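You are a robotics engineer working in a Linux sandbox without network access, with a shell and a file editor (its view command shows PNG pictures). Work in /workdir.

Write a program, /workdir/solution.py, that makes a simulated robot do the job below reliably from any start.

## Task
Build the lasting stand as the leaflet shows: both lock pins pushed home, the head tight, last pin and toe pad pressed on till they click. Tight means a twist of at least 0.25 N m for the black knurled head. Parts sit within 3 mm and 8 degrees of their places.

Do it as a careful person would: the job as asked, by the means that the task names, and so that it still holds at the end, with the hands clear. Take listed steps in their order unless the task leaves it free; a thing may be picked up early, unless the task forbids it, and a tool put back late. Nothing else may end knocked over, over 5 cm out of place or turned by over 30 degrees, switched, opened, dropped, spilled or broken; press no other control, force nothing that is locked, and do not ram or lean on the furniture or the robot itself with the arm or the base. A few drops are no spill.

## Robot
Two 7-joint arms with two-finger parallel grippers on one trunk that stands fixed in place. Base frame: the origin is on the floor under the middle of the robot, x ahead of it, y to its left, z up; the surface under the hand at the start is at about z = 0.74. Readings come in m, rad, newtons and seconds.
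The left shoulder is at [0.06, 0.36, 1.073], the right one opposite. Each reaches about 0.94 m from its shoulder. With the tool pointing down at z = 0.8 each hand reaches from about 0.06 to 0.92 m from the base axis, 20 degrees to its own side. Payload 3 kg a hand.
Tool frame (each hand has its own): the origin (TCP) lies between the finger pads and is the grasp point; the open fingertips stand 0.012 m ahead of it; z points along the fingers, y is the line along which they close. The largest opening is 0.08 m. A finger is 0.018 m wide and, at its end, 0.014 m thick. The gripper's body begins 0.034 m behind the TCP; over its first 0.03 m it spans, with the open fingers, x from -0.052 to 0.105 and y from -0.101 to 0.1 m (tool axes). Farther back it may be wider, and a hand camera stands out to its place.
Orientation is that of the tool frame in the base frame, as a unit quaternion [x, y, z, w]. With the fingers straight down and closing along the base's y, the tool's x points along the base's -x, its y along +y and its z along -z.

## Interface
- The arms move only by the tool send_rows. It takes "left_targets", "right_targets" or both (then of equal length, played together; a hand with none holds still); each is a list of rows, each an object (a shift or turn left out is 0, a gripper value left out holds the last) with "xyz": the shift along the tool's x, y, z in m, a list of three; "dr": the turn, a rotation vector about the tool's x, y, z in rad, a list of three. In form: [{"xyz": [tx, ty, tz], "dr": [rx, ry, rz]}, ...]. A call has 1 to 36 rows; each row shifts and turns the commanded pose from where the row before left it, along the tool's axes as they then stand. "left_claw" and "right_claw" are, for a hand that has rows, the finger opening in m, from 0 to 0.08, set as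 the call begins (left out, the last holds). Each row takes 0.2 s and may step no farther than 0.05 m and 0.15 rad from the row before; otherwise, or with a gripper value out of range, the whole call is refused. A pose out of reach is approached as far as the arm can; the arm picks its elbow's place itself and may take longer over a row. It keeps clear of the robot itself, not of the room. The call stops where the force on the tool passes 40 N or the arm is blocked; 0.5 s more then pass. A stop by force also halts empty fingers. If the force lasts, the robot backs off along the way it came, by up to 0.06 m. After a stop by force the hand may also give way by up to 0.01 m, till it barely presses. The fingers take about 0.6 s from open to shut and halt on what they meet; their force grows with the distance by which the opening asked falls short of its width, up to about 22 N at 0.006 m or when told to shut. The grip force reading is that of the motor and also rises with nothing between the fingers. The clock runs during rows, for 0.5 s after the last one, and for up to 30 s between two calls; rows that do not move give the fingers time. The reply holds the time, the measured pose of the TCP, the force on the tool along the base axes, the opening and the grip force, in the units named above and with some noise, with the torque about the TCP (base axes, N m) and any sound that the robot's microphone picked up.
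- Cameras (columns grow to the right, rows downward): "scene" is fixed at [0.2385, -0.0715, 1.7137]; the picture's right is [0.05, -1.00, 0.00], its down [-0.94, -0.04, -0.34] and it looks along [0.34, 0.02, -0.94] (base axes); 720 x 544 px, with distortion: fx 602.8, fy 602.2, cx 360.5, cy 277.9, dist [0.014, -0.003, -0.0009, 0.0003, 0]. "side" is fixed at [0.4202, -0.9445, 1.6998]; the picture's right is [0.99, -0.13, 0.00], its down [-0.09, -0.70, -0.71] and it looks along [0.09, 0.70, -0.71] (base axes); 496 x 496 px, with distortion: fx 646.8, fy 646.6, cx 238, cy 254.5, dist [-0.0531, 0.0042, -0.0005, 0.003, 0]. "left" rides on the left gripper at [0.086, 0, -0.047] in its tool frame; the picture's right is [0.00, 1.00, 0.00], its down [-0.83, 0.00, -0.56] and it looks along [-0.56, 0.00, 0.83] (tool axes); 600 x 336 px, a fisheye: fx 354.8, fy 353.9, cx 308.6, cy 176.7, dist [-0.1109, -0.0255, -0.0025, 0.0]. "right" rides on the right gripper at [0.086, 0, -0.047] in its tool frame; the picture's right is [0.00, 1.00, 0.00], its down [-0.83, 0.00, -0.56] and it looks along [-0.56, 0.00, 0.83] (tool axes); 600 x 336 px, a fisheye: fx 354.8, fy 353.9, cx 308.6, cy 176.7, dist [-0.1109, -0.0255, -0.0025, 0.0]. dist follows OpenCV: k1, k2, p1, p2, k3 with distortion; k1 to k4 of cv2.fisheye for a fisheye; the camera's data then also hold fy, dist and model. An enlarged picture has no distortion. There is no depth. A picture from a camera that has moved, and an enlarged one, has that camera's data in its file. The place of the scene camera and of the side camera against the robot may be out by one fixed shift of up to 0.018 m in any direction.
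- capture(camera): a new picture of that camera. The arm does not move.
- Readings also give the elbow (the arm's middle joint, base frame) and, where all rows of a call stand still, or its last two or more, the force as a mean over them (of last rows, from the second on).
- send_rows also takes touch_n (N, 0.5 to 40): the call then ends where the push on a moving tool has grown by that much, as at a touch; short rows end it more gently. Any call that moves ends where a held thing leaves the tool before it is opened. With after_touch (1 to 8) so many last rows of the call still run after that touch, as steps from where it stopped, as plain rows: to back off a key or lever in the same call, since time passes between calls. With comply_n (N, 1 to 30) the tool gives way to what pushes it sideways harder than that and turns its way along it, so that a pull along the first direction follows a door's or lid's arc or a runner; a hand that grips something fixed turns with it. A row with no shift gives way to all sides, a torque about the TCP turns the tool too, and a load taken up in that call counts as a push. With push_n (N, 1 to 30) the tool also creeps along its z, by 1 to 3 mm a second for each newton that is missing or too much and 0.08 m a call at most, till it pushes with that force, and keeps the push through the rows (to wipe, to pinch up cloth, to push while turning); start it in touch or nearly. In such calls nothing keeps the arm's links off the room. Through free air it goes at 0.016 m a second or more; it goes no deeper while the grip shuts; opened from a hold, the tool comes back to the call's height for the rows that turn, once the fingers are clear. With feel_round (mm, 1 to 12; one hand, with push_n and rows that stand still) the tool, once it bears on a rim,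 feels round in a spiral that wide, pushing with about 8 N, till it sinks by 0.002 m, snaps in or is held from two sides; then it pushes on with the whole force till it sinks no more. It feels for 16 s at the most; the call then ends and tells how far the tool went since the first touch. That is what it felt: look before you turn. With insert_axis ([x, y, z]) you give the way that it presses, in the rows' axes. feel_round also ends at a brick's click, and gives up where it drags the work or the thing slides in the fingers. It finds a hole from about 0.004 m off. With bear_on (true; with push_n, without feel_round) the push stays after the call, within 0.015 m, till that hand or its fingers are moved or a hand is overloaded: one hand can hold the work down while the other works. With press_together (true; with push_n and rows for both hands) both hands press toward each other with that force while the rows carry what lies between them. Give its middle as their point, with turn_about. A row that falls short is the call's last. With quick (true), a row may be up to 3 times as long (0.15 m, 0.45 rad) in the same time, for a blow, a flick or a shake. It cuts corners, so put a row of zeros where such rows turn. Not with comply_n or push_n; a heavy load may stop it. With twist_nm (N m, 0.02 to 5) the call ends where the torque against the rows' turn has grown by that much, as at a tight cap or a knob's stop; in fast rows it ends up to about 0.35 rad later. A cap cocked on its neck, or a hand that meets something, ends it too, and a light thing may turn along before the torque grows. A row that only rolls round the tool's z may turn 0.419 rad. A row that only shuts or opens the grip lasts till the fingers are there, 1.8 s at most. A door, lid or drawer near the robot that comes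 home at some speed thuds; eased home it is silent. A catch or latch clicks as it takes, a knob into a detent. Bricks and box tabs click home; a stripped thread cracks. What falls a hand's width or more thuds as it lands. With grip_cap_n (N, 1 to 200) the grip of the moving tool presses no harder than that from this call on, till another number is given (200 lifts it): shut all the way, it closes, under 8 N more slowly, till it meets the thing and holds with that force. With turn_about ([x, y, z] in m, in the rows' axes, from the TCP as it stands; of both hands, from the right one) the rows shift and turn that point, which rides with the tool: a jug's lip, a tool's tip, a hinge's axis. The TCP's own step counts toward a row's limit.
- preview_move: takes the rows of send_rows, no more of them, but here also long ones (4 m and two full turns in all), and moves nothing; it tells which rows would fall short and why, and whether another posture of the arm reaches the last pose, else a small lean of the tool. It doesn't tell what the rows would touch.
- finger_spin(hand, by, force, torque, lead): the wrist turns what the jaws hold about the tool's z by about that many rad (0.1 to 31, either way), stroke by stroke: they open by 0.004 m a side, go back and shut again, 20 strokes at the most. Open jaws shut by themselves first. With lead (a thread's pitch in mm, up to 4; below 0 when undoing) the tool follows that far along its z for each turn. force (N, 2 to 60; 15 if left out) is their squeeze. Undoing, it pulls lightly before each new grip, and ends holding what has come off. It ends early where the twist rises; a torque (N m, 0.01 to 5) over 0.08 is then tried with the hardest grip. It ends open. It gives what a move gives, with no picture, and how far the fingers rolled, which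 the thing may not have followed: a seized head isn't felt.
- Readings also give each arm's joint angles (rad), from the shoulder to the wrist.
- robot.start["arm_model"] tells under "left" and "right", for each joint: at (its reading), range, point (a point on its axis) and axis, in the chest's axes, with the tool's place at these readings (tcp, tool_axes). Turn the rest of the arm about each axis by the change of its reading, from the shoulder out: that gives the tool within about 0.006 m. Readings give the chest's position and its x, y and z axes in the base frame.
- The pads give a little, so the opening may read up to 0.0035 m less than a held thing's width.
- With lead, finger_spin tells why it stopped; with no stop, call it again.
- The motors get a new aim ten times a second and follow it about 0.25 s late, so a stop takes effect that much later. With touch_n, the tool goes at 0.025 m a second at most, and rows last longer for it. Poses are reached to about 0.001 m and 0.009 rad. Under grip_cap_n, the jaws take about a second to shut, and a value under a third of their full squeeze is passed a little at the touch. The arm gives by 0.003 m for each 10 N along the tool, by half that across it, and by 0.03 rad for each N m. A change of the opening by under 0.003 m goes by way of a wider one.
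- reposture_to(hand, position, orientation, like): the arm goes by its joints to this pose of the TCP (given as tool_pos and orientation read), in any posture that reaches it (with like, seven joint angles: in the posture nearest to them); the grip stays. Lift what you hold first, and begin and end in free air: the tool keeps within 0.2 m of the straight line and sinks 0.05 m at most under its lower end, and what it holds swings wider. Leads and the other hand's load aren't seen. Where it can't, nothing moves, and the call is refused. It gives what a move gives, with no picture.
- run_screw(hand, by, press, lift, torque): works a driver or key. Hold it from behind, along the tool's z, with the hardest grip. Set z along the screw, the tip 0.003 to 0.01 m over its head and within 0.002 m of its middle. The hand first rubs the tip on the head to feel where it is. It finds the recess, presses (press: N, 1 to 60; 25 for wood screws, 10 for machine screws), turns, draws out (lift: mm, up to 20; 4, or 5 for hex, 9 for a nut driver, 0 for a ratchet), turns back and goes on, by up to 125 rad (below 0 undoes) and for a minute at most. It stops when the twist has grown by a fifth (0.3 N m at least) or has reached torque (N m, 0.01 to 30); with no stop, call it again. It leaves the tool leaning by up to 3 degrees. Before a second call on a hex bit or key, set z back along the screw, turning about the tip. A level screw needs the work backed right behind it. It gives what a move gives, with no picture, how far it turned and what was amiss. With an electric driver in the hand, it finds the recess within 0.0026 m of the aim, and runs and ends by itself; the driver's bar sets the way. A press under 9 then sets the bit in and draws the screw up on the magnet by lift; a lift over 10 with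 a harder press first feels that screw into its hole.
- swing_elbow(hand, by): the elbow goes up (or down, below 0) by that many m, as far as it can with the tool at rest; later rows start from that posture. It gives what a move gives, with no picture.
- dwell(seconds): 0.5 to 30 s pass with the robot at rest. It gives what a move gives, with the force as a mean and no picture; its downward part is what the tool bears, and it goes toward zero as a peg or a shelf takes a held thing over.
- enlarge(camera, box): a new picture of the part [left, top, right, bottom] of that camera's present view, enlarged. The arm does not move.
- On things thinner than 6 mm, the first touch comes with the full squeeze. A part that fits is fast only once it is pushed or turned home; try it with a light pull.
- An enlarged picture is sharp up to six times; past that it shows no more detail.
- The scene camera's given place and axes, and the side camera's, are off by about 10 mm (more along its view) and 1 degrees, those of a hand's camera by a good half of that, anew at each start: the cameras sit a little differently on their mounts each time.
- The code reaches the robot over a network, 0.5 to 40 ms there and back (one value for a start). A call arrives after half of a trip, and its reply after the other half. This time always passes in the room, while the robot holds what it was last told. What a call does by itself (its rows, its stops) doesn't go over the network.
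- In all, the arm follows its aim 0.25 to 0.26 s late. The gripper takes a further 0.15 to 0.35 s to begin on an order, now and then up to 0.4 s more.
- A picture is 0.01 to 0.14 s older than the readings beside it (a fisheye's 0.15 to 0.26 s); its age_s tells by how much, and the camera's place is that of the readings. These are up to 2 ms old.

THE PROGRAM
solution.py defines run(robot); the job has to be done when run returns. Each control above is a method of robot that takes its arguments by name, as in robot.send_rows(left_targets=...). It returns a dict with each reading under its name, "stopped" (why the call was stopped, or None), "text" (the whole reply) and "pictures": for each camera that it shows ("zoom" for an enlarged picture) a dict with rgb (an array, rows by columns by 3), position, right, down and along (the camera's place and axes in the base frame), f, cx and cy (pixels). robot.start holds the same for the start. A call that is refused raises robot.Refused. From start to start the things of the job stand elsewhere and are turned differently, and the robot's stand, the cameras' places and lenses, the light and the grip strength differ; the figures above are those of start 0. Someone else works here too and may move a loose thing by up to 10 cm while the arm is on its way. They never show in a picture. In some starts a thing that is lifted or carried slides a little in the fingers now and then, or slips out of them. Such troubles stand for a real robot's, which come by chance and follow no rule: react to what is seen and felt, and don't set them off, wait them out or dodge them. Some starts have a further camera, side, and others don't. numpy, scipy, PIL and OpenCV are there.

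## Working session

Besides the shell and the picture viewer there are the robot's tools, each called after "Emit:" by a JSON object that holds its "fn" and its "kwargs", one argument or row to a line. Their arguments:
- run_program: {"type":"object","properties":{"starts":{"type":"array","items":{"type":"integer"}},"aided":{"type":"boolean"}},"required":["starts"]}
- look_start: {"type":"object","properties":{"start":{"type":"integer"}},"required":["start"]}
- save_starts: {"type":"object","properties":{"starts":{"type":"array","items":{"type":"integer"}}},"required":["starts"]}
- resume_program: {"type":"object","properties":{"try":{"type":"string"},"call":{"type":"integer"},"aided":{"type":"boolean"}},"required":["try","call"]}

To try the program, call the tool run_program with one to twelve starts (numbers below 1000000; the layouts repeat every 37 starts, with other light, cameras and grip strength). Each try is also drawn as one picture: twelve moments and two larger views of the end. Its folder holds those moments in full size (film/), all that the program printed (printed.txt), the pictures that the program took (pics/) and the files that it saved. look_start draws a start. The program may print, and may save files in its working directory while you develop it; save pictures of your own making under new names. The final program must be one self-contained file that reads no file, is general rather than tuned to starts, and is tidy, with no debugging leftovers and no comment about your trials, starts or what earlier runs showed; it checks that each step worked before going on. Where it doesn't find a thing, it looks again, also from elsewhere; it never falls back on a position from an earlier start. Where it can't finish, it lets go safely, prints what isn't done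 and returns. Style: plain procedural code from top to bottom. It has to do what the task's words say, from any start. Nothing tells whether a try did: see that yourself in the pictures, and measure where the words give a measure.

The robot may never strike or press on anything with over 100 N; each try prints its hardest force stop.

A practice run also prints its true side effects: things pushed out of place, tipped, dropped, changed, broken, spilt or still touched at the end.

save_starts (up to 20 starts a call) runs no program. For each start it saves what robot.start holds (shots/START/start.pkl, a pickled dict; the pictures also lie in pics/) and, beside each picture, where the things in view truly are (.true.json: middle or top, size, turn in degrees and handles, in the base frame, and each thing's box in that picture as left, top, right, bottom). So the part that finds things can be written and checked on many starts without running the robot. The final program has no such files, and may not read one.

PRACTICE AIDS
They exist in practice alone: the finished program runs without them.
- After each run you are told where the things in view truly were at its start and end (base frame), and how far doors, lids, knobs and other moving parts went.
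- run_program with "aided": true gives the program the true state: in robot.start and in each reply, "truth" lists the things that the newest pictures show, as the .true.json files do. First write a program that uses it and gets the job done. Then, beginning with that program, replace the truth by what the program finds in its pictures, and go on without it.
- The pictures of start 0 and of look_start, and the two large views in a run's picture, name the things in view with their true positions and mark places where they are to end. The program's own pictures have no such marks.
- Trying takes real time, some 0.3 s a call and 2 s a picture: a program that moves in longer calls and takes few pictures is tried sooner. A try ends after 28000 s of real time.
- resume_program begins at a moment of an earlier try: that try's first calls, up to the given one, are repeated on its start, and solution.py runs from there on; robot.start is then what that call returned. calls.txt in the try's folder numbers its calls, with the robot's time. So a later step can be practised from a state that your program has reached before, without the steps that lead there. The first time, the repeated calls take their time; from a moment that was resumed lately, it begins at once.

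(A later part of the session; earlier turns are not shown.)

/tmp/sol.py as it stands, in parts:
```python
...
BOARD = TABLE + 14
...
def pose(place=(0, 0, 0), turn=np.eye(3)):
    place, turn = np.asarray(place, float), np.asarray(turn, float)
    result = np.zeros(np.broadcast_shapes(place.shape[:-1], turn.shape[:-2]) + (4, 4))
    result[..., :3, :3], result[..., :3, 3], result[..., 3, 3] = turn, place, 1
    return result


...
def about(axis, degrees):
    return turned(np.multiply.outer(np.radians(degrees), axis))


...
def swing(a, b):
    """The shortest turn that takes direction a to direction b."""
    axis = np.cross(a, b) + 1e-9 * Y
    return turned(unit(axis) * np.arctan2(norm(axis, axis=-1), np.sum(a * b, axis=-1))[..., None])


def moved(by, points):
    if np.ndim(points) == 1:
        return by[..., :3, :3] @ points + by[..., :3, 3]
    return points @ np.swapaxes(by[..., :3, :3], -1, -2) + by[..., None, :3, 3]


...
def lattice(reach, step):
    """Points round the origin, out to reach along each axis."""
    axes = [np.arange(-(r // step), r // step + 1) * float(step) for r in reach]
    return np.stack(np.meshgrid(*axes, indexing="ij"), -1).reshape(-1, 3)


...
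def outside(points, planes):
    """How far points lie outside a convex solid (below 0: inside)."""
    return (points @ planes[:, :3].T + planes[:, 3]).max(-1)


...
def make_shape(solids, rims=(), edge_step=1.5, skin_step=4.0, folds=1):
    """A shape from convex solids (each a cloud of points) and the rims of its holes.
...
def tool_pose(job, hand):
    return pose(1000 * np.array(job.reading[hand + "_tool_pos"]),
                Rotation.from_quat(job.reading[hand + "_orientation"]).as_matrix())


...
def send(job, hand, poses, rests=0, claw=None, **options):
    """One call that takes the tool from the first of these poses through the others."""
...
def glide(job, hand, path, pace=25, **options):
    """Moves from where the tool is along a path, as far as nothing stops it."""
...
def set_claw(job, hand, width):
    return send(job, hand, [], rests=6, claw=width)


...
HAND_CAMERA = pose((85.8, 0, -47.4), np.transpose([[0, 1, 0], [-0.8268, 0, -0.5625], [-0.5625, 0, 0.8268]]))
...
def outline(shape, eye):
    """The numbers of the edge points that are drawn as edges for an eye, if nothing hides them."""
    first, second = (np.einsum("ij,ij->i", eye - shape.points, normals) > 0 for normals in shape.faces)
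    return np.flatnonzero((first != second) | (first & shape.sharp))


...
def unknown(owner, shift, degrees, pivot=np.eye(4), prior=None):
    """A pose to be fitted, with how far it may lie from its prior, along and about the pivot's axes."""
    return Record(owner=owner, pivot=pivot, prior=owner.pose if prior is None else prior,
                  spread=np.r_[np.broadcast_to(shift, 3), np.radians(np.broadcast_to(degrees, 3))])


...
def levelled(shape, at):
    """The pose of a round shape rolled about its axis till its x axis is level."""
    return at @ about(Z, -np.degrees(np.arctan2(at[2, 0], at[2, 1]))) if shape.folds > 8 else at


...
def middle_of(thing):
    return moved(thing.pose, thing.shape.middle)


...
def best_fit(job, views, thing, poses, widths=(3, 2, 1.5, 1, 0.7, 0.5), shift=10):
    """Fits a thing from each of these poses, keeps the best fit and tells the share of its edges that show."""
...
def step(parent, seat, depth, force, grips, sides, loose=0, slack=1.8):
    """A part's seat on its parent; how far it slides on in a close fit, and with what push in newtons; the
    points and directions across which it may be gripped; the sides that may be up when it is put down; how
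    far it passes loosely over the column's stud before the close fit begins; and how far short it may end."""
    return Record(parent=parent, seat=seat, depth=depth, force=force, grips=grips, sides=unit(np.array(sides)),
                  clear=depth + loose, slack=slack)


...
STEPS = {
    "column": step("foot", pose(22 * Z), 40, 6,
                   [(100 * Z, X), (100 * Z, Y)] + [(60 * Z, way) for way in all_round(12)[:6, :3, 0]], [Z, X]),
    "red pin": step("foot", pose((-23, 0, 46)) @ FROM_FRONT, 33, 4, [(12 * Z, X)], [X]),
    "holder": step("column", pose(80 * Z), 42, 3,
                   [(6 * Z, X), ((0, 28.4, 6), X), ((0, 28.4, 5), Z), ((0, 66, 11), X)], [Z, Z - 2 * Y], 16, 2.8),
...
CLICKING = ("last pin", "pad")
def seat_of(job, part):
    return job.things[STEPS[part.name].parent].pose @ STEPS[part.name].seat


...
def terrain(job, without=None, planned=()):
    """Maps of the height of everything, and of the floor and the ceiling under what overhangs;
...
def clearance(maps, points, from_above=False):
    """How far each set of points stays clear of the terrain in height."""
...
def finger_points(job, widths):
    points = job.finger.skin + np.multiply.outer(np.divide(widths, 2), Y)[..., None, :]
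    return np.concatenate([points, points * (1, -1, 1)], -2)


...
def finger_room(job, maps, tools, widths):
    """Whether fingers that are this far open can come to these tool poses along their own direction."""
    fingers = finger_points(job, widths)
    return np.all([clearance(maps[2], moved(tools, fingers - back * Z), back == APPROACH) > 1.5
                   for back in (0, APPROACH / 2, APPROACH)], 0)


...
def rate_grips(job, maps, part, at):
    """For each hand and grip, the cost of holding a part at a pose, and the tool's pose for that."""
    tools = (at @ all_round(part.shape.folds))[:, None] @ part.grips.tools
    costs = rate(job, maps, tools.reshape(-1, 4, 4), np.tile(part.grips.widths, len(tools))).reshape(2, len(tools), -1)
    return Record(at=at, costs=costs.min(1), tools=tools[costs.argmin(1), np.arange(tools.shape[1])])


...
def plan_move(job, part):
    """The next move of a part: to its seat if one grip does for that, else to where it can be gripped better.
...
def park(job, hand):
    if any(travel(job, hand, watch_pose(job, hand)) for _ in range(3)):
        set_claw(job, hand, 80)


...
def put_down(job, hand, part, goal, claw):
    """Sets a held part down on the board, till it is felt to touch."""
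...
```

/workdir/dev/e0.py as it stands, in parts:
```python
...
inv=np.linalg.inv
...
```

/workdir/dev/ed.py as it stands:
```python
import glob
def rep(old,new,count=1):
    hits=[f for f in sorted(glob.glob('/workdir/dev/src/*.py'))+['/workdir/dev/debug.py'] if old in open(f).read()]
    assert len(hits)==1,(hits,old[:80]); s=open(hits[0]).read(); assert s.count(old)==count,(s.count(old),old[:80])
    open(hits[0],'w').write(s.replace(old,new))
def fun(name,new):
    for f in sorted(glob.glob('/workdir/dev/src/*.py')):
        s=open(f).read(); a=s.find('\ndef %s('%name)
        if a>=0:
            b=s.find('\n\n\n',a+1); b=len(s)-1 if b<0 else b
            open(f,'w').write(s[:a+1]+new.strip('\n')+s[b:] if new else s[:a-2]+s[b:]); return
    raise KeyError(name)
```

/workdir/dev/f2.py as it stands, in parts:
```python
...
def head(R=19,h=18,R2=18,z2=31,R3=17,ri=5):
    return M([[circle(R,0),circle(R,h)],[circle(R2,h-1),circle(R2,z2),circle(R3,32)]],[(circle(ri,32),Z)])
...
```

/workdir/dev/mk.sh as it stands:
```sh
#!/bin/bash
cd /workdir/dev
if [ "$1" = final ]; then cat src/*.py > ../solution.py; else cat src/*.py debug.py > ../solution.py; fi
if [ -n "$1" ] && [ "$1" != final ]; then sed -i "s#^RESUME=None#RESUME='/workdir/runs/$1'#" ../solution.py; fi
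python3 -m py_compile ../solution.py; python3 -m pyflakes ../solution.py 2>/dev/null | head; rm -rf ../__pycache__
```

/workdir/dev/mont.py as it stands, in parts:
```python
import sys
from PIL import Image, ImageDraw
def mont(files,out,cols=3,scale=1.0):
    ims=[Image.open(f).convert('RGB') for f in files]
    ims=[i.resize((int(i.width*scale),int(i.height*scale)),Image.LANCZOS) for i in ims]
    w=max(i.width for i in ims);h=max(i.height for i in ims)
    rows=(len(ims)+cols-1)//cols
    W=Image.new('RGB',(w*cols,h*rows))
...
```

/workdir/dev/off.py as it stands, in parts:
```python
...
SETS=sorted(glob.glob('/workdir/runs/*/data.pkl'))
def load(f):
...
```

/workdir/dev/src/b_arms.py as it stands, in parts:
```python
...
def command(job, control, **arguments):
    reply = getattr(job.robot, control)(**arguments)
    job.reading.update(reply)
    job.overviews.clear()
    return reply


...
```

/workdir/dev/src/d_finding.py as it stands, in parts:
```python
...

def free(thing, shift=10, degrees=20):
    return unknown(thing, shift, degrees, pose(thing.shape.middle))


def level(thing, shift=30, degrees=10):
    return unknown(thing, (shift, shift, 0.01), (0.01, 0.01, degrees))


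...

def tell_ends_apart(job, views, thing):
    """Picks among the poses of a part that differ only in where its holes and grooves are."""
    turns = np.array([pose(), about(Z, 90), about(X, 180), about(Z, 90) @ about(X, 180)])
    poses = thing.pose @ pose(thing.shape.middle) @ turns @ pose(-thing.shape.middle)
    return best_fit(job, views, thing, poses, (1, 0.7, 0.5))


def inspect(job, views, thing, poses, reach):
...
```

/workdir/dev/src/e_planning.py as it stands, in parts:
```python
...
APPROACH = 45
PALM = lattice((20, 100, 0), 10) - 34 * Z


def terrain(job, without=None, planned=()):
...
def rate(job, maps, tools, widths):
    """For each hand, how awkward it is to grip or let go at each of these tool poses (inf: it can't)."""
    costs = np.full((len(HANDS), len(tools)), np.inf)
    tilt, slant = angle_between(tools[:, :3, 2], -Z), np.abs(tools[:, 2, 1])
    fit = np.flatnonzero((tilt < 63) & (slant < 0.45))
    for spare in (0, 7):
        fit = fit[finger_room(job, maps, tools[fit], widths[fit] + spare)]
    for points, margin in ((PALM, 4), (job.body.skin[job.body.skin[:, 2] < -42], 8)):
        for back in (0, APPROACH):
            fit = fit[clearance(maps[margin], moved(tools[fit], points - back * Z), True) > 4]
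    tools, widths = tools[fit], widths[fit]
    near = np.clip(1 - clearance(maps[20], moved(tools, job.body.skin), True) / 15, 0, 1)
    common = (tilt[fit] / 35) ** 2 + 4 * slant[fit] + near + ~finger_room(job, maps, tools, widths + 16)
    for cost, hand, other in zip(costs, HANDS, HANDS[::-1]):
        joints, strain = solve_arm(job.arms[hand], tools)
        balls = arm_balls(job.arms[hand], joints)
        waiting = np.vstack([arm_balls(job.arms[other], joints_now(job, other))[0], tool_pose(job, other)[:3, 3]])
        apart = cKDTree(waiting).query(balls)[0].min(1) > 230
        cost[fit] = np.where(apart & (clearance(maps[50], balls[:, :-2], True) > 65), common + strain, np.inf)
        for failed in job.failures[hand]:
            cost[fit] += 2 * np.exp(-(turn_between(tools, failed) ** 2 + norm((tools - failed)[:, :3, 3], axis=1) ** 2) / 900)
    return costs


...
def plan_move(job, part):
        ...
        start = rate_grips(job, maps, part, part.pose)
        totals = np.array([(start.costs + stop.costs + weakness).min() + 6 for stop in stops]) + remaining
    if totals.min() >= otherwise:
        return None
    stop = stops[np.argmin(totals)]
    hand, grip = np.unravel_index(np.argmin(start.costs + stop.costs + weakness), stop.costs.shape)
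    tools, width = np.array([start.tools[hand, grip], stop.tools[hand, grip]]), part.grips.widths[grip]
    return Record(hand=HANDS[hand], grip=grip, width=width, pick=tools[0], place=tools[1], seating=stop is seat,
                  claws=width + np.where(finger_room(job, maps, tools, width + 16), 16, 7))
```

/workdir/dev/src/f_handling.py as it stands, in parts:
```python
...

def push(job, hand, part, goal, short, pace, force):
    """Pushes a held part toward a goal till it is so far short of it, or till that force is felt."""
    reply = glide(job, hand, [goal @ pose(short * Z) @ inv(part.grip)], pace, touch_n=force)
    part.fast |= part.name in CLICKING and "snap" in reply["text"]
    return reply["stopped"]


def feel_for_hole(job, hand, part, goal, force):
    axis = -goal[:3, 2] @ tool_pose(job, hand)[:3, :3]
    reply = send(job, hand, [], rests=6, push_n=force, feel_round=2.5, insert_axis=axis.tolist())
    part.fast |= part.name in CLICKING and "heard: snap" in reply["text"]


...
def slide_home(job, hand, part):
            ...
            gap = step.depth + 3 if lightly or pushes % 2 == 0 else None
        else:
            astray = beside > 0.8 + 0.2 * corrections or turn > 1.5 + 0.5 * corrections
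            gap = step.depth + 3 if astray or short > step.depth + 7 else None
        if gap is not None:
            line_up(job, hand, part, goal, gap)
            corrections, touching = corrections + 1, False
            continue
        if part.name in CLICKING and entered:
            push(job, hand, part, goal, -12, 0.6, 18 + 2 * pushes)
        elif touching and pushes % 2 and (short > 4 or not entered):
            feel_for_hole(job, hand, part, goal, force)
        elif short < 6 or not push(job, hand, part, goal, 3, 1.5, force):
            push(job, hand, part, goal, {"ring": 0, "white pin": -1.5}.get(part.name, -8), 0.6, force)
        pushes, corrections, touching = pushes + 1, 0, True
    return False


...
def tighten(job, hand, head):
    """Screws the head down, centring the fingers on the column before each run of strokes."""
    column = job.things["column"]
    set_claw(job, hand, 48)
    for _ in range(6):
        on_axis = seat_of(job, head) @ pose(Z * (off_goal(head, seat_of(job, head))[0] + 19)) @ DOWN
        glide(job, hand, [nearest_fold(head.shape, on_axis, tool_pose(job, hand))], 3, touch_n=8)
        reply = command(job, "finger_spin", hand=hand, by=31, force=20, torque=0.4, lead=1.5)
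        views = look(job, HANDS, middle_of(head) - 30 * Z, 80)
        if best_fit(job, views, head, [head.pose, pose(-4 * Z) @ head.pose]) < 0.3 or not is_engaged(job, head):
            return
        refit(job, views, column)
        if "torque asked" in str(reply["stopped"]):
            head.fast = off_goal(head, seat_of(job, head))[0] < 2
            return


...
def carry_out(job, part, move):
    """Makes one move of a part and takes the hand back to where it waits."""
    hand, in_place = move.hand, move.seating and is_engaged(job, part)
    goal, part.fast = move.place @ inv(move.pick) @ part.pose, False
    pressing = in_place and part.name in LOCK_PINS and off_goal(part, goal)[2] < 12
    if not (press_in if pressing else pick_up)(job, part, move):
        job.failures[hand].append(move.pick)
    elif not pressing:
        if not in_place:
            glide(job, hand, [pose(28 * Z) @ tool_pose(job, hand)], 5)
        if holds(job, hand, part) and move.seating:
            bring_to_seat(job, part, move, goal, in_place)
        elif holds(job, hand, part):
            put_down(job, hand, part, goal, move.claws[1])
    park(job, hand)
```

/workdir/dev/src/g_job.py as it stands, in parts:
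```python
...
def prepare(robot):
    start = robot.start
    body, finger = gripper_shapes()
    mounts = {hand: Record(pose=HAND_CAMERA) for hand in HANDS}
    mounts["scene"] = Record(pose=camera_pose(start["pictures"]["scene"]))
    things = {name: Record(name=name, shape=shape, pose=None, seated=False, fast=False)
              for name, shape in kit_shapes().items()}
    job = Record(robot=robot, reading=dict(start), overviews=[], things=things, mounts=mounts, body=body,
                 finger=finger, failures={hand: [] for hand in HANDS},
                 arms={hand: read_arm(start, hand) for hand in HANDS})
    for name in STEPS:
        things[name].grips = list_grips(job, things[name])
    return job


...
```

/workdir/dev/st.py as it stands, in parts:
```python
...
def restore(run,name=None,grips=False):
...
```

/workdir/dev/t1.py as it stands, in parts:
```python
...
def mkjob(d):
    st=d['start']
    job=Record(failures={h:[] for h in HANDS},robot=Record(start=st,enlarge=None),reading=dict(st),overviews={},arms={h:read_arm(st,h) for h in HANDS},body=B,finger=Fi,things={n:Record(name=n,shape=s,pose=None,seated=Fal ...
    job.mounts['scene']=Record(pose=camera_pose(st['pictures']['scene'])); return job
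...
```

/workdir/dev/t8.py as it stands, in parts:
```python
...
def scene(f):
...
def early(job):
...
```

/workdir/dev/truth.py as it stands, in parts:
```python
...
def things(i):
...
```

View /tmp/m.png

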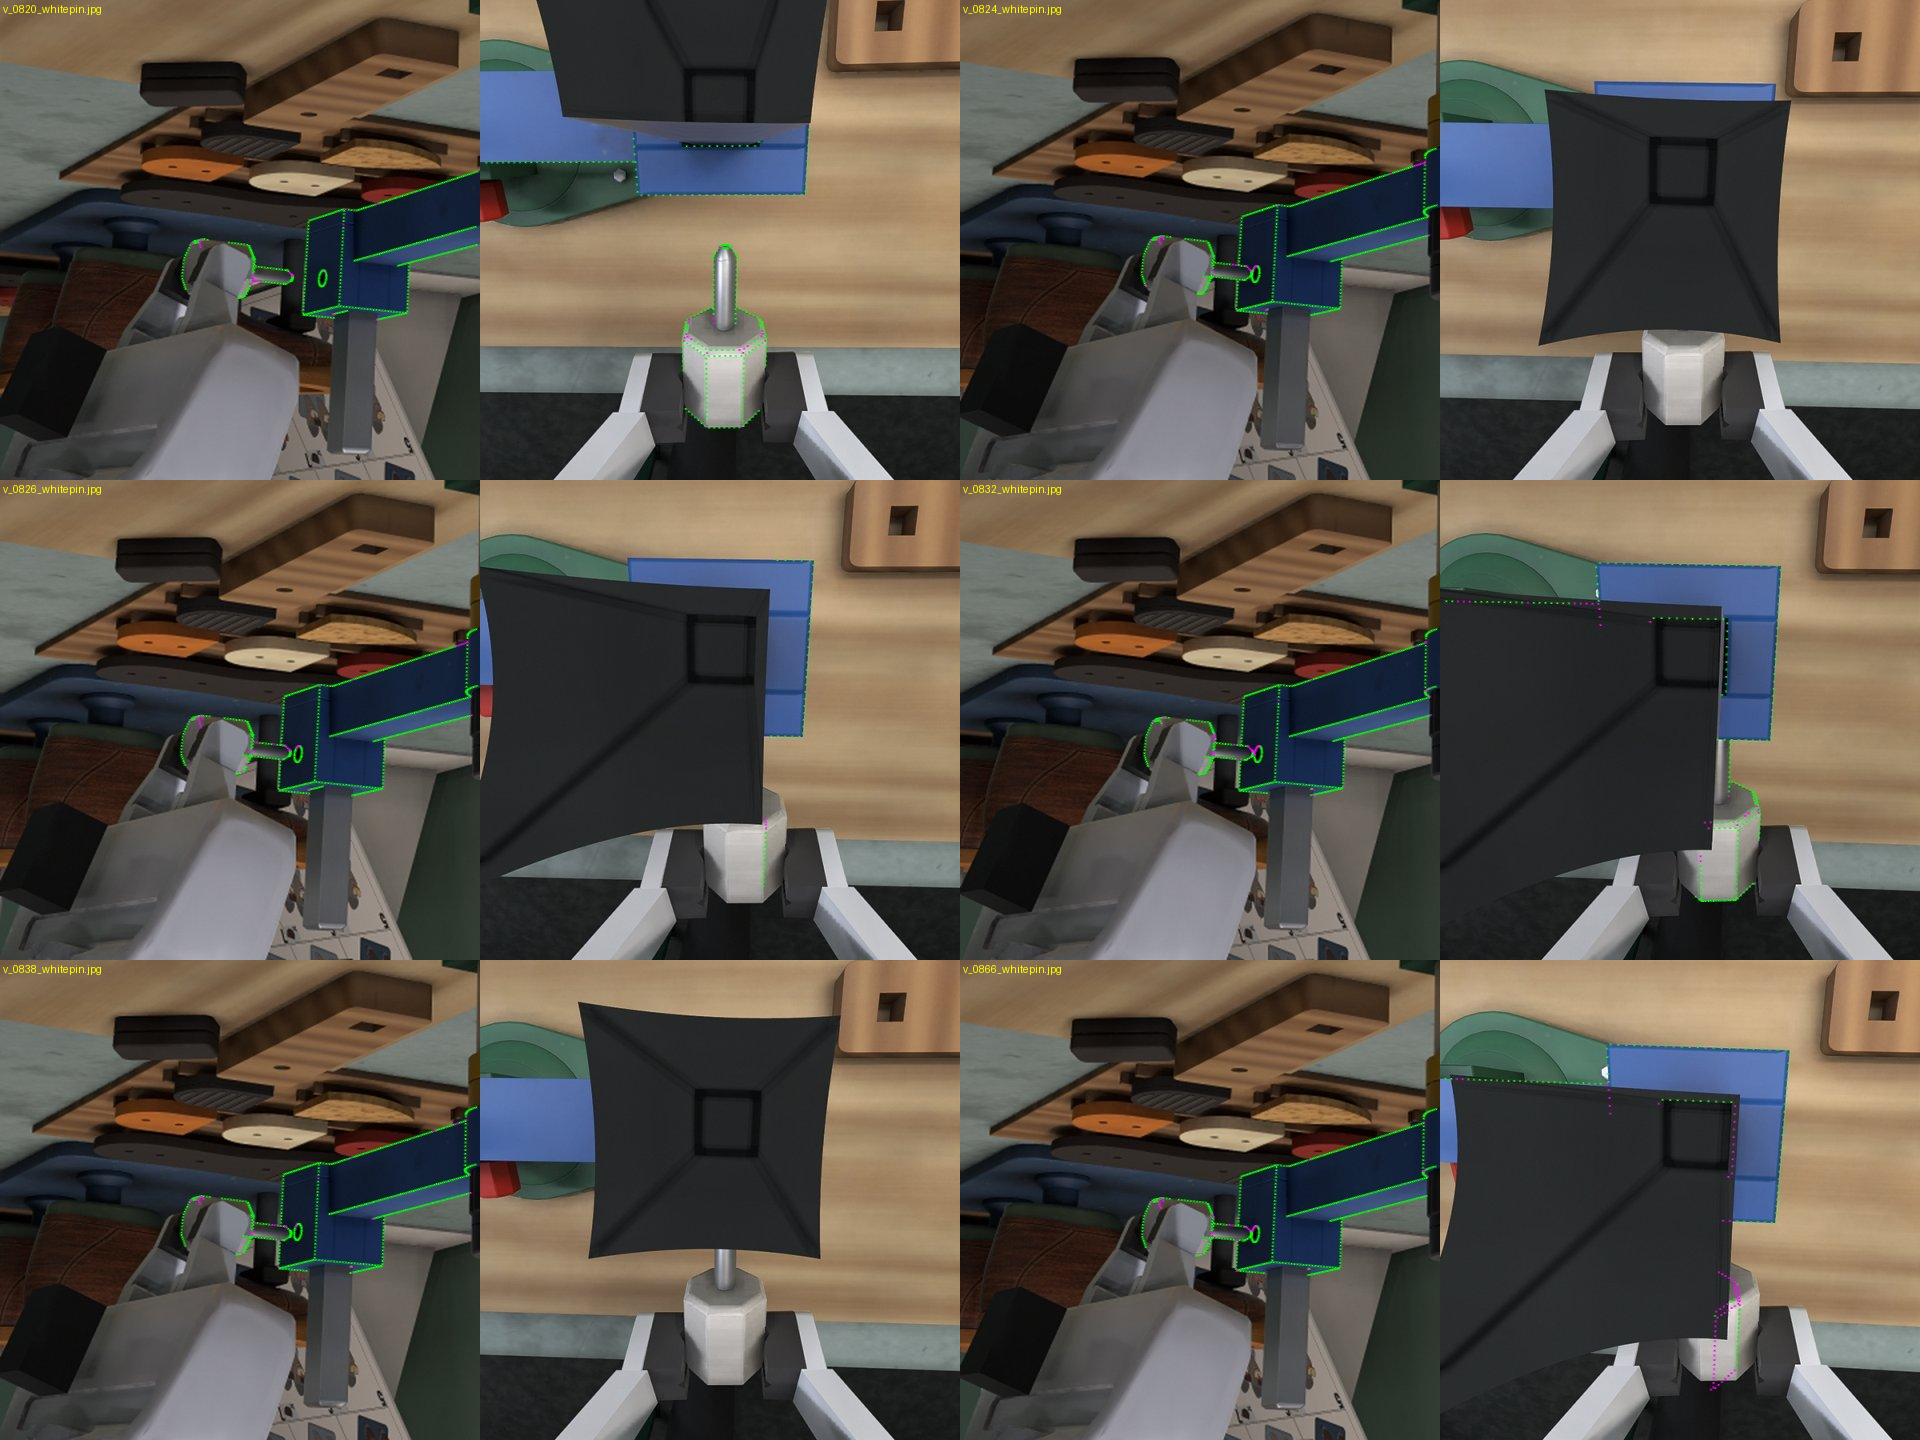

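```bash
cd /workdir/runs/029_start120; awk '$1>=303 && $1<=350' log.txt | cut -c1-220; awk '$2>=330 && $2<=350' calls.txt | grep -v enlarge | tr '\n' ';'; cd ../029_start123;  awk '$1<=50 && /holder/ || $1>=207 && $1<=312' log.txt | cut -c1-200; ls | grep -E 'v_0(2|31)'; cd ../029_start121; awk '$1>=992' log.txt | cut -c1-200; ls st_*; cat ../../dev/why.py
```

```text
  303 locate holder [  1  37 112] z[ 0.  -0.1  1. ] 0.82
  303 HOME holder [1.6 0.4 4.7] 0.89 False real 516
  303 HOME red pin [1.  1.2 2.3] 0.83 False real 520
  303 fixture leaflet 0.58 [892.5 157.2]
  303 fixture tray 0.54 [ 824.2 -504.6]
  303 locate ring [104 142   6] z[0. 0. 1.] 0.77
  303 PLAN ring left seat [ 0.  -0.8 15. ] w40 6>5 [16. 16.]
  318   pick True 0.83 op 39.20
  324   held sh 0.87 0.82 slid [ 0.5 -0.2 -0.9] [ 0.1 -0.2 -0.2] off [54.4  0.6  0.7] F [ 0.4 -0.3 -0.8]
  329   held sh 0.87 0.83 slid [-0.  -0.1  0.1] [ 0.1 -0.  -0.5] off [26.9  0.4  0.1] F [-0.8 -0.1 -1.1]
  335   held sh 0.87 0.85 slid [0.1 0.1 0. ] [-0.4  0.3  2.7] off [-0.4  0.3  0.6] F [-0.2  0.2 -0.7]
  337      send_r l  stopped in row 1 (left hand): the force on the tool passed its limit at 40 N (the readings are from after the stop); the commanded pose is now the mea F [-0.6 -1.8 -0.6] op 56.0 
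  345      repost l  None F [-0.5  0.  -0.2] op 54.1 
  348 locate ring [  1  -3 120] z[0.  0.1 1. ] 0.83
  348 HOME ring [1.7 0.6 4.4] 0.89 False real 580
  348 NOT HOME red pin [4.7 1.  2.8] 0.84 False real 585
  348 fixture leaflet 0.57 [892.1 157. ]
  348 fixture tray 0.53 [ 824.3 -504.6]
  348 locate red pin [-23  -3  46] z[ 1.  -0.2 -0. ] 0.73
  348 PLAN red pin right seat [ 0.   7.1 26.1] w22 49>45 [16. 16.]
276 333.4 s send_rows;277 335.7 s send_rows;280 337.3 s send_rows;281 339.5 s send_rows;282 343.7 s send_rows;283 345.4 s reposture_to;284 346.6 s send_rows;285 348.7 s send_rows;292 349.6 s capture;   50 locate holder [-172  263    5] z[-0.1 -0.1 -1. ] 0.60
  207 locate red pin [-20   0  46] z[ 0.1  1.  -0. ] 0.84
  207 HOME red pin [1.4 1.  2.5] 0.84 False real 357
  207 fixture leaflet 0.87 [869.4 174.9]
  207 locate holder [-172  263    4] z[-0.1 -0.1 -1. ] 0.61
  207 PLAN holder left DOWN [ 0.  -4.5 -3.3] w40 50>-62 [16. 16.]
  227      repost l  None F [ 0.4 -0.5  1.1] op 55.6 
  234   pick True 0.63 op 38.90
  241   held sh 0.56  slid [-0.4 -0.7 -0.7] [-2.   0.7 -1.6] off  F [-0.2  0.3 -0.9]
  246      send_r l 3 stopped in row 6 (left hand) F [ 0.1 -0.3  0.2] op 38.9 
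  256    inspect holder 0.33 [-130.  214.   57.]
  256 locate holder [-90 256  11] z[ 0. -0. -1.] 0.94
  256 locate holder [-90 256  11] z[ 0. -0. -1.] 0.94
  256 PLAN holder left DOWN [ 0.  -2.5  4.3] w40 55>-62 [16. 16.]
  288   pick True 0.86 op 39.00
  296   held sh 0.87  slid [-1.7 -0.1 -0.2] [-0.5  0.6 -0.3] off  F [-0.3 -0.4 -1. ]
  300      send_r l 3 stopped in row 7 (left hand) F [-0.6 -0.1  0.1] op 39.0 
  302      send_r l  None heard: thud F [-0.3 -0.5 -0.2] op 55.8 
  311 locate holder [-107  254   11] z[-0. -0.  1.] 0.90
  311 locate holder [-108  254   11] z[-0. -0.  1.] 0.89
  311 PLAN holder left seat [ 0.  29.2 15. ] w24 5>5 [16. 16.]
ov_0256_holder.pkl
v_0207_homeredpin.jpg
v_0241_holder.jpg
v_0256_foundholder.jpg
v_0256_insp1holder.jpg
v_0296_holder.jpg
  992 locate white pin [ -21 -153  149] z[ 0.8 -0.5 -0.1] 0.73
  992 HOME white pin [1.1 1.3 4.3] 0.80 False real 1294
  992 HOME red pin [1.7 1.7 3.4] 0.83 False real 1298
  992 locate pad [   6 -385    9] z[-0.  0.  1.] 0.83
  992 PLAN pad right seat [ 0.  0. 15.] w30 0>1 [16. 16.]
 1000      repost r  None F [ 0.  -0.3 -0.2] op 45.8 
 1007   pick True 0.77 op 29.10
 1014      send_r r  stopped in row 18 (right hand): the held thing left the tool; the commanded pose is now the measured one heard: thud F [0.5 0.3 0.2] op 0.1 
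 1014    travel False right [-0.2 -0.6  4.6] joints [ 0.4  0.7  0.1  1.2 -0.   1.2  0.5] dev [-0.1 -0.   0.1 -0.  -0.1  0.   0. ]
 1025    inspect pad 0.32 [  -1. -156.  250.]
 1025 locate pad [   1 -222    9] z[0. 0. 1.] 0.83
 1025 locate pad [   1 -222    9] z[0. 0. 1.] 0.83
 1025 NO PLAN pad
st_0049.pkl
st_0157.pkl
st_0214.pkl
st_0263.pkl
st_0309.pkl
st_0356.pkl
st_0406.pkl
st_0773.pkl
st_0824.pkl
st_0869.pkl
st_0934.pkl
st_0962.pkl
st_0992.pkl
st_1025.pkl
from st import *
def why(job,maps,tools,widths):
    tilt, slant = angle_between(tools[:, :3, 2], -Z), np.abs(tools[:, 2, 1])
    fit = np.flatnonzero((tilt < 63) & (slant < 0.45)); o=[len(tools),len(fit)]
    for spare in (0, 7):
        fit = fit[finger_room(job, maps, tools[fit], widths[fit] + spare)]; o.append(len(fit))
    for points, margin in ((PALM, 4), (job.body.skin[job.body.skin[:, 2] < -42], 8)):
        fit = fit[clearance(maps[margin], moved(tools[fit], points), True) > 4]; o.append(len(fit))
    return o+[np.isfinite(rate(job,maps,tools,widths)).sum(1).tolist()]
def explain(job,n):
    t=job.things[n]; maps=terrain(job,t); g=t.grips
    st,se=(rate_grips(job,maps,t,at) for at in (t.pose,release_pose(job,t))); sc=seating_cost(t)
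    print(n,t.pose[:3,3]-job.things['board'].pose[:3,3],t.pose[:3,1],t.pose[:3,2],'ideal',(se.costs+sc+g.weakness).min())
    for w in np.unique((g.widths/6).round()):
        k=(g.widths/6).round()==w
        tot=(st.costs+se.costs+sc+g.weakness)[:,k]; h,i=np.unravel_index(np.argmin(tot),tot.shape); i=np.flatnonzero(k)[i]
        print('  w',w*6,why(job,maps,t.pose@g.tools[k],g.widths[k]),why(job,maps,release_pose(job,t)@g.tools[k],g.widths[k]),'best %.1f'%tot.min(),h,g.tools[i][:3,3].round(),g.tools[i][:3,2].round(2),'st %.1f se %.1f lev %.1f weak %.1f'%(st.costs[h,i],se.costs[h,i],sc[i],g.weakness[i]))
if __name__=='__main__':
    job=restore(sys.argv[1],sys.argv[2],[sys.argv[3]]); explain(job,sys.argv[3])
```

```bash
cd /workdir/dev; export OMP_NUM_THREADS=1 OPENBLAS_NUM_THREADS=1; python3 why.py 029_start121 st_1025.pkl pad; cd ../runs;  python3 ../dev/mont.py /tmp/m.png 2 0.7 029_start120/v_0335_ring.jpg 029_start123/v_0241_holder.jpg 029_start123/v_0296_holder.jpg; ls 029_start123/film; cat ../dev/st.py
```

```text
pad [   1.45 -222.16    0.03] [-1.   0.1  0. ] [ 0. -0.  1.] ideal 1.8892768130552688
  w 30.0 [1487, 518, 263, 263, 27, 5, [0, 0]] [1487, 518, 518, 518, 518, 518, [276, 325]] best inf 0 [ 0. -5. 27.] [ 0.  0. -1.] st inf se 0.7 lev 0.3 weak 4.7
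  w 54.0 [1502, 515, 0, 0, 0, 0, [0, 0]] [1502, 515, 515, 515, 515, 515, [165, 384]] best inf 0 [ 5.  0. 27.] [ 0.  0. -1.] st inf se 1.0 lev 0.8 weak 7.1
00_0s.png
01_48s.png
02_129s.png
03_189s.png
04_281s.png
05_384s.png
06_500s.png
07_770s.png
08_865s.png
09_914s.png
10_1004s.png
11_1005s.png
from t1 import *
def restore(run,name=None,grips=False):
    d='/workdir/runs/'+run; start=pickle.load(open(d+'/start.pkl','rb')); job=mkjob(dict(start=start)); job.overviews=[]
    for t in job.things.values(): t.seated=t.fast=False
    if name:
        s=pickle.load(open(d+'/'+name,'rb')); ov=None
        if isinstance(s,tuple): s,ov=s
        for n,v in s['things'].items(): t=job.things[n]; t.pose,t.seated,t.fast=v
        for k,p in s['mounts'].items(): job.mounts[k].pose=p
        job.reading.update(s['reading']); job.ov=ov
    for n in grips or (): job.things[n].grips=list_grips(job,job.things[n])
    return job
```

View /tmp/m.png

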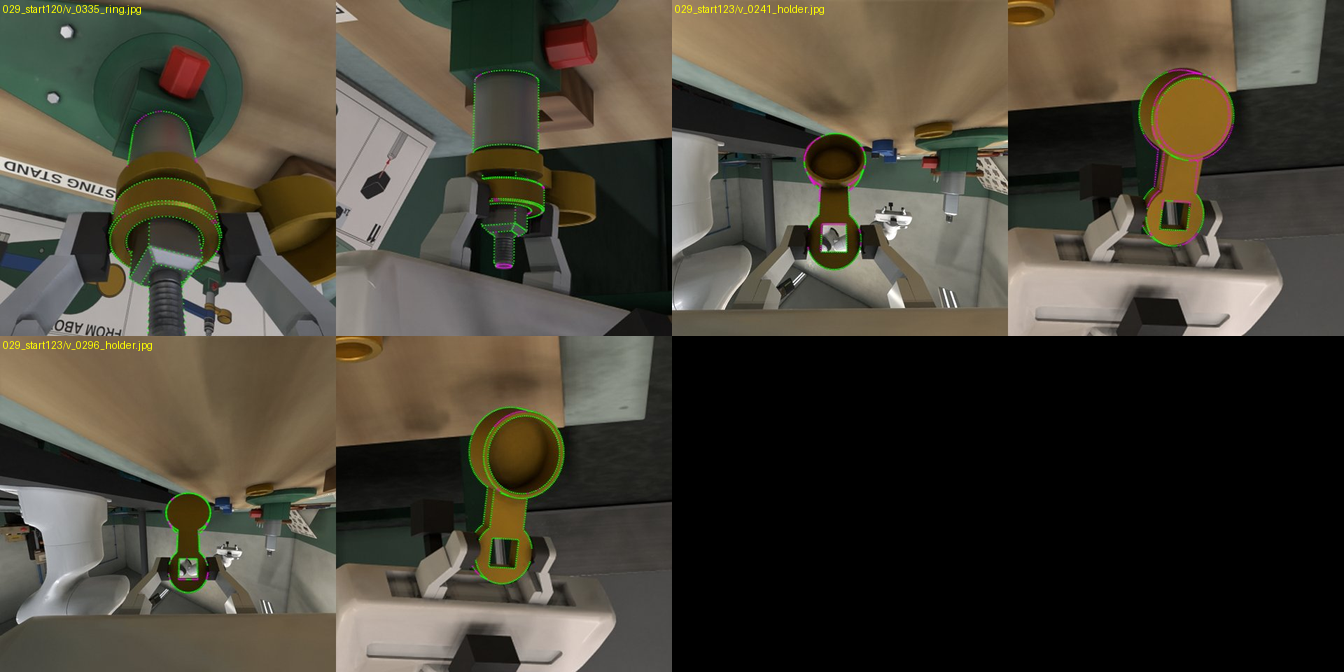

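```bash
cd /workdir/dev; export OMP_NUM_THREADS=1 OPENBLAS_NUM_THREADS=1; cat > /tmp/a.py <<'E'
import sys; sys.path.insert(0,'/workdir/dev')
from st import *
job=restore('029_start120','st_0303.pkl',['ring']); t=job.things['ring']; m=plan_move(job,t); h=job.things['holder']
print(inv(job.things['column'].pose)@m.place, inv(h.pose)@m.place)
F=make_shape(job.finger.solids,[],5,1); job.finger=F
for w in (40,47,56,60):
    p=moved(inv(h.pose)@m.place,finger_points(job,w)); print(w,[outside(p,pl).min().round(1) for pl in h.shape.planes])
E
python3 /tmp/a.py; cat ../runs/02[5-9]*/log.txt | grep -E '^ *[0-9]+ locate' | grep -v none | awk '{n=$3; if($4=="pin")n=n"pin"; print n,$NF}' | sort | awk '{a[$1]=a[$1]" "substr($2,3)} END{for(k in a)print k, substr(a[k],1,75)}'; grep -h 'limit at 40' ../runs/0*/log.txt | cut -c1-40 | sort | uniq -c | sort -rn | head -0; grep -c 'limit at 40' ../runs/0*/log.txt | grep -v ':0'
```

```text
[[ -0.86  -0.5   -0.08   0.68]
 [ -0.5    0.87  -0.04   0.39]
 [  0.09   0.    -1.   112.97]
 [  0.     0.     0.     1.  ]] [[-0.86 -0.5  -0.07 -0.41]
 [-0.5   0.86  0.03 -1.96]
 [ 0.04  0.06 -1.   31.19]
 [ 0.    0.    0.    1.  ]]
40 [np.float64(7.3), np.float64(10.1), np.float64(7.4)]
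47 [np.float64(7.3), np.float64(10.3), np.float64(5.1)]
56 [np.float64(8.8), np.float64(10.6), np.float64(2.6)]
60 [np.float64(10.7), np.float64(10.7), np.float64(1.6)]
redpin  66 73 74 74 75 75 76 76 76 77 77 77 77 78 78 78 78 78 78 78 79 79 79 79 79
column  72 74 75 75 75 75 75 76 76 77 78 78 78 79 79 79 79 79 79 79 79 80 80 81 81
lastpin  60 61 62 63 64 64 65 67 69 70 70 71 71 72 73 73 73 74 74 74 74 74 75 75 75
pad  72 73 73 74 74 76 76 76 77 77 78 78 79 79 80 80 80 81 82 82 82 82 82 82 82
ring  68 69 75 75 76 76 77 77 77 77 78 79 79 79 80 80 81 82 82 82 83 83 83 83 83
arm  62 63 72 74 76 76 78 78 79 79 80 81 81 81 81 81 82 82 82 82 82 82 82 83 83
holder  60 61 74 74 76 77 77 78 79 79 79 80 81 81 81 81 81 81 81 82 82 82 82 82 83
post  67 67 69 71 71 73 73 74 76 77 77 77 78 78 78 79 79 80 80 80 80 81 81 81 82
head  74 75 76 76 76 76 76 77 78 78 78 78 78 78 79 79 80 80 80 80 80 80 80 81 81
whitepin  64 65 65 66 66 67 67 67 67 67 67 67 67 67 68 68 68 68 68 68 69 69 69 69 70
../runs/022_start111/log.txt:1
../runs/027_start111/log.txt:1
../runs/029_start117/log.txt:1
../runs/029_start120/log.txt:1
```

```bash
cd /workdir/dev; export OMP_NUM_THREADS=1 OPENBLAS_NUM_THREADS=1
grep -h -o 'heard: .* F' ../runs/0*/log.txt | cut -c1-60 | sort | uniq -c | sort -rn | head; python3 - <<'E'
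import pickle
s=pickle.load(open('/workdir/runs/029_start120/start.pkl','rb')); print(s.keys())
from ed import *
rep('''    job.overviews.clear()
    return reply''','''    job.overviews.clear()
    job.clicks += sum("snap" in line for line in reply["text"].splitlines() if "heard:" in line)
    return reply''')
rep('overviews=[], things=things, mounts=mounts, body=body,\n                 finger=finger,','overviews=[], clicks=0, things=things, mounts=mounts,\n                 body=body, finger=finger,')
fun('push','''
def push(job, hand, part, goal, short, pace, force):
    """Pushes a held part toward a goal till it is so far short of it, or till that force is felt."""
    return glide(job, hand, [goal @ pose(short * Z) @ inv(part.grip)], pace, touch_n=force)["stopped"]
''')
fun('feel_for_hole','''
def feel_for_hole(job, hand, goal, force):
    axis = -goal[:3, 2] @ tool_pose(job, hand)[:3, :3]
    send(job, hand, [], rests=6, push_n=force, feel_round=2.5, insert_axis=axis.tolist())
''')
rep('''        if part.name in CLICKING and entered:
            push(job, hand, part, goal, -12, 0.6, 18 + 2 * pushes)
        elif touching and pushes % 2 and (short > 4 or not entered):
            feel_for_hole(job, hand, part, goal, force)''','''        clicks = job.clicks
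        if part.name in CLICKING and entered:
            part.fast |= bool(push(job, hand, part, goal, -12, 0.6, 18 + pushes)) and short < step.slack
        elif touching and pushes % 2 and (short > 4 or not entered):
            feel_for_hole(job, hand, goal, force)''')
rep('''        pushes, corrections, touching = pushes + 1, 0, True''','''        part.fast |= part.name in CLICKING and job.clicks > clicks
        pushes, corrections, touching = pushes + 1, 0, True''')
rep('''PALM = lattice((20, 100, 0), 10) - 34 * Z
''','''PALM = lattice((20, 100, 0), 10) - 34 * Z
LINE_OF_SIGHT = np.outer(np.linspace(0.5, 1, 6), HAND_CAMERA[:3, 3])
''')
rep('''    common = (tilt[fit] / 35) ** 2 + 4 * slant[fit] + near + ~finger_room(job, maps, tools, widths + 16)
''','''    blind = clearance(maps[8], moved(tools, LINE_OF_SIGHT)) < 0
    common = (tilt[fit] / 35) ** 2 + 4 * slant[fit] + near + 3 * blind + ~finger_room(job, maps, tools, widths + 24)
''')
rep('finger_room(job, maps, tools, width + 16), 16, 7))','finger_room(job, maps, tools, width + 24), 16, 7))')
fun('free','''
def free(thing, shift=10, degrees=20):
    """A thing may move in any way, except that a held one stays midway between the fingers."""
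    if thing.grip is None:
        return unknown(thing, shift, degrees, pose(thing.shape.middle))
    return unknown(thing, (shift, 0.4, shift), degrees, pose(thing.shape.middle, thing.grip[:3, :3].T))
''')
rep('pose=None, seated=False, fast=False)\n              for','pose=None, grip=None, seated=False, fast=False)\n              for')
rep('''            put_down(job, hand, part, goal, move.claws[1])
    park(job, hand)''','''            put_down(job, hand, part, goal, move.claws[1])
    part.grip = None
    park(job, hand)''')
rep('''    column = job.things["column"]
    set_claw(job, hand, 48)''','''    column, head.grip = job.things["column"], None
    set_claw(job, hand, 48)''')
fun('tell_ends_apart','''
def tell_ends_apart(job, views, thing):
    """Picks among the poses of a part that have much the same outline."""
    turns = np.array([pose(), about(Z, 90), about(X, 180), about(Z, 90) @ about(X, 180), *about(Y, [180, 180])])
    pivots = pose([thing.shape.middle] * 5 + [thing.shape.solids[0].mean(0)])
    return best_fit(job, views, thing, thing.pose @ pivots @ turns @ inv(pivots), (2, 1, 0.7, 0.5))
''')
E
sed -i "s/pose=None,seated=False,fast=False)/pose=None,grip=None,seated=False,fast=False)/; s/job=Record(failures=/job=Record(clicks=0,failures=/" t1.py; ./mk.sh; cat off.py | head -20
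cat > t10.py <<'E'
from t8 import *
rng=np.random.default_rng(int(sys.argv[1]))
STABLE={'column':[X,Y],'red pin':[X,X,-Z],'white pin':[X,X,-Z],'holder':[Z,Z,-Z],'ring':[Z],'arm':[Z,Z,X,-X],'head':[Z,-Z,X],'last pin':[X],'post':[X,Y],'pad':[Z,Z,-Z,X]}
def drop(job,t):
    maps=terrain(job,t); a,b=middle_of(t),moved(seat_of(job,t),t.shape.middle)
    while True:
        p=a+(b-a)*rng.random()+rng.normal(size=3)*25; s=STABLE[t.name]; R=about(Z,rng.random()*360)@swing(s[rng.integers(len(s))],Z)@pose(-t.shape.middle)
        at=pose((*p[:2],BOARD-moved(R,t.shape.skin)[:,2].min()))@R
        c=clearance(maps[2],moved(at,t.shape.skin))
        if c>13: at=pose(-14*Z)@at
        if c>-.5: return levelled(t.shape,at)
if __name__=='__main__':
  bad=[];N=0
  for f in SETS[int(sys.argv[1])::2]:
    d,job=scene(f); early(job); o=[]
    for n in STEPS:
        t=job.things[n]; p0=t.pose
        for k in range(5):
            t.pose=p0; t.pose=drop(job,t); N+=1
            if np.isinf(rate_grips(job,terrain(job,t),t,t.pose).costs.min()):
                o.append('%s %s'%(n,(middle_of(t)-d['S']).round()[:2])); bad.append((f,n,{k:(x.pose,x.seated) for k,x in job.things.items()}))
        t.pose=seat_of(job,t); t.seated=True
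    print('\n',d['id'],d['S'][:2].round(),o,flush=True)
  print(N,len(bad)); pickle.dump(bad,open('bad%s.pkl'%sys.argv[1],'wb'))
E
(timeout 560 python3 t10.py 0 > /tmp/t80.txt 2>&1 &) ; timeout 560 python3 t10.py 1 > /tmp/t81.txt 2>&1; sleep 5; tail -n +2 /tmp/t80.txt /tmp/t81.txt | grep .
```

```text
     22 heard: snap F
      4 heard: thud F
dict_keys(['stopped', 'text', 'time_s', 'left_tool_pos', 'left_orientation', 'left_wrist_force', 'left_ft_torque', 'left_opening', 'left_grip_force', 'left_joint angles', 'left_elbow', 'right_tool_pos', 'right_orientation', 'right_wrist_force', 'right_ft_torque', 'right_opening', 'right_grip_force', 'right_joint angles', 'right_elbow', 'chest position', 'chest axes', 'truth', 'pictures', 'arm_model'])
import glob,pickle,sys,time,types,os
import numpy as np,cv2
np.set_printoptions(precision=2,suppress=True,linewidth=170)
def build():
    return ''.join(open(f).read() for f in sorted(glob.glob('/workdir/dev/src/*.py')))
open('/tmp/sol%d'%os.getpid(),'w').write(build()); os.rename('/tmp/sol%d'%os.getpid(),'/tmp/sol.py'); sys.dont_write_bytecode=True; sys.path.insert(0,'/tmp')
import sol
from sol import *
from e0 import sheet
NAMES={'steel column':'column','red lock pin':'red pin','yellow tack holder':'holder','brass height ring':'ring','blue toe arm':'arm','black knurled head':'head','steel last pin':'last pin','square toe post':'post','white lock pin':'white pin','rubber toe pad':'pad','green cast foot':'foot','stand leaflet':'leaflet'}
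SETS=sorted(glob.glob('/workdir/runs/*/data.pkl'))
def load(f):
    d=pickle.load(open(f,'rb'))
    for s in d['shots']: s['pic']['rgb']=cv2.imdecode(s['pic']['rgb'],1); s['name']=NAMES.get(s['name'],s['name'])
    d['truth']={NAMES.get(k,k):v for k,v in d['truth'].items()}; d['id']=f.split('start')[1].split('/')[0]
    d['S']=np.array(d['truth']['foot']['centre'])*1000+(0,44,-31)
    return d
def view_of(job,s):
    job.reading.update(s['reading']); old=job.robot.enlarge; job.robot.enlarge=lambda **k:dict(pictures=dict(zoom=s['pic']))
    v=look(job,[s['cam']],s['p'].astype(float),s['rad']); job.robot.enlarge=old
==> /tmp/t80.txt <==
 34 [775. 115.] ['red pin [-62. -77.]', 'head [ 123. -314.]', 'head [ 154. -300.]', 'head [  92. -148.]', 'last pin [  63. -156.]', 'last pin [  30. -178.]', 'last pin [  41. -200.]', 'post [  33. -171.]', 'post [  29. -209.]', 'post [  22. -213.]']
 10 [725. 115.] ['ring [-2. 90.]', 'arm [-107.    8.]', 'last pin [  36. -185.]', 'last pin [  69. -113.]', 'last pin [  59. -133.]', 'last pin [  47. -177.]', 'last pin [ 71. -88.]', 'post [  29. -187.]', 'post [  49. -197.]', 'post [  32. -189.]', 'post [  19. -170.]', 'post [  48. -181.]', 'white pin [ -19. -181.]']
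 18 [625.  65.] ['ring [-7. 91.]', 'last pin [  28. -164.]', 'last pin [  58. -186.]', 'last pin [ 106. -294.]', 'last pin [  24. -186.]', 'post [  17. -173.]', 'post [  35. -159.]', 'post [  14. -163.]', 'pad [  36. -169.]']
 26 [725.  15.] ['ring [78. 43.]', 'last pin [   5. -184.]', 'last pin [  24. -171.]', 'last pin [  88. -109.]', 'last pin [  49. -192.]', 'post [  64. -146.]', 'post [  34. -173.]', 'post [  14. -175.]', 'post [  44. -189.]', 'white pin [ -64. -191.]', 'white pin [  -7. -164.]', 'pad [   5. -191.]']
 31 [625. 115.] ['column [ 51. 101.]', 'column [104. 133.]', 'ring [-20. 110.]', 'ring [-12. 122.]', 'last pin [  32. -205.]', 'last pin [  52. -162.]', 'last pin [   7. -213.]', 'post [  20. -183.]', 'post [  43. -193.]', 'white pin [ -20. -169.]', 'white pin [ -22. -169.]']
==> /tmp/t81.txt <==
 35 [675. 165.] ['ring [-0. 97.]', 'head [ 115. -205.]', 'last pin [  56. -119.]', 'last pin [  77. -147.]', 'last pin [  50. -112.]', 'post [ -25. -182.]', 'post [ 103. -275.]', 'post [  19. -191.]']
 12 [575. 115.] ['red pin [-81. -40.]', 'ring [-45.  77.]', 'ring [-28. 101.]', 'last pin [  55. -177.]', 'last pin [  14. -187.]', 'post [  35. -170.]', 'post [  27. -183.]', 'post [   7. -173.]', 'post [  30. -212.]', 'pad [ -58. -140.]', 'pad [ -54. -162.]']
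 22 [775.  65.] ['last pin [  35. -153.]', 'last pin [  83. -149.]', 'last pin [  -6. -217.]', 'last pin [ 106. -322.]', 'post [  44. -157.]', 'white pin [ -76. -120.]', 'pad [  -3. -226.]']
 27 [725. -35.] ['arm [107.   5.]', 'arm [106.   0.]', 'last pin [  16. -178.]', 'last pin [  14. -247.]', 'last pin [  56. -154.]', 'last pin [  75. -182.]', 'post [  -8. -195.]', 'post [ -11. -166.]', 'post [ 119. -169.]', 'white pin [  31. -176.]']
 5 [625. -35.] ['ring [41. 92.]', 'ring [26. 90.]', 'last pin [  53. -110.]', 'last pin [  20. -177.]', 'last pin [ -19. -170.]', 'last pin [  51. -144.]', 'post [  26. -166.]']
 9 [625.  65.] ['ring [ 44. 100.]', 'arm [-168.  -39.]', 'head [  13. -229.]', 'head [  36. -188.]', 'last pin [   2. -170.]', 'last pin [  31. -182.]', 'last pin [  63. -184.]', 'post [  13. -186.]', 'post [  11. -183.]', 'white pin [ -57. -116.]']
300 53
```

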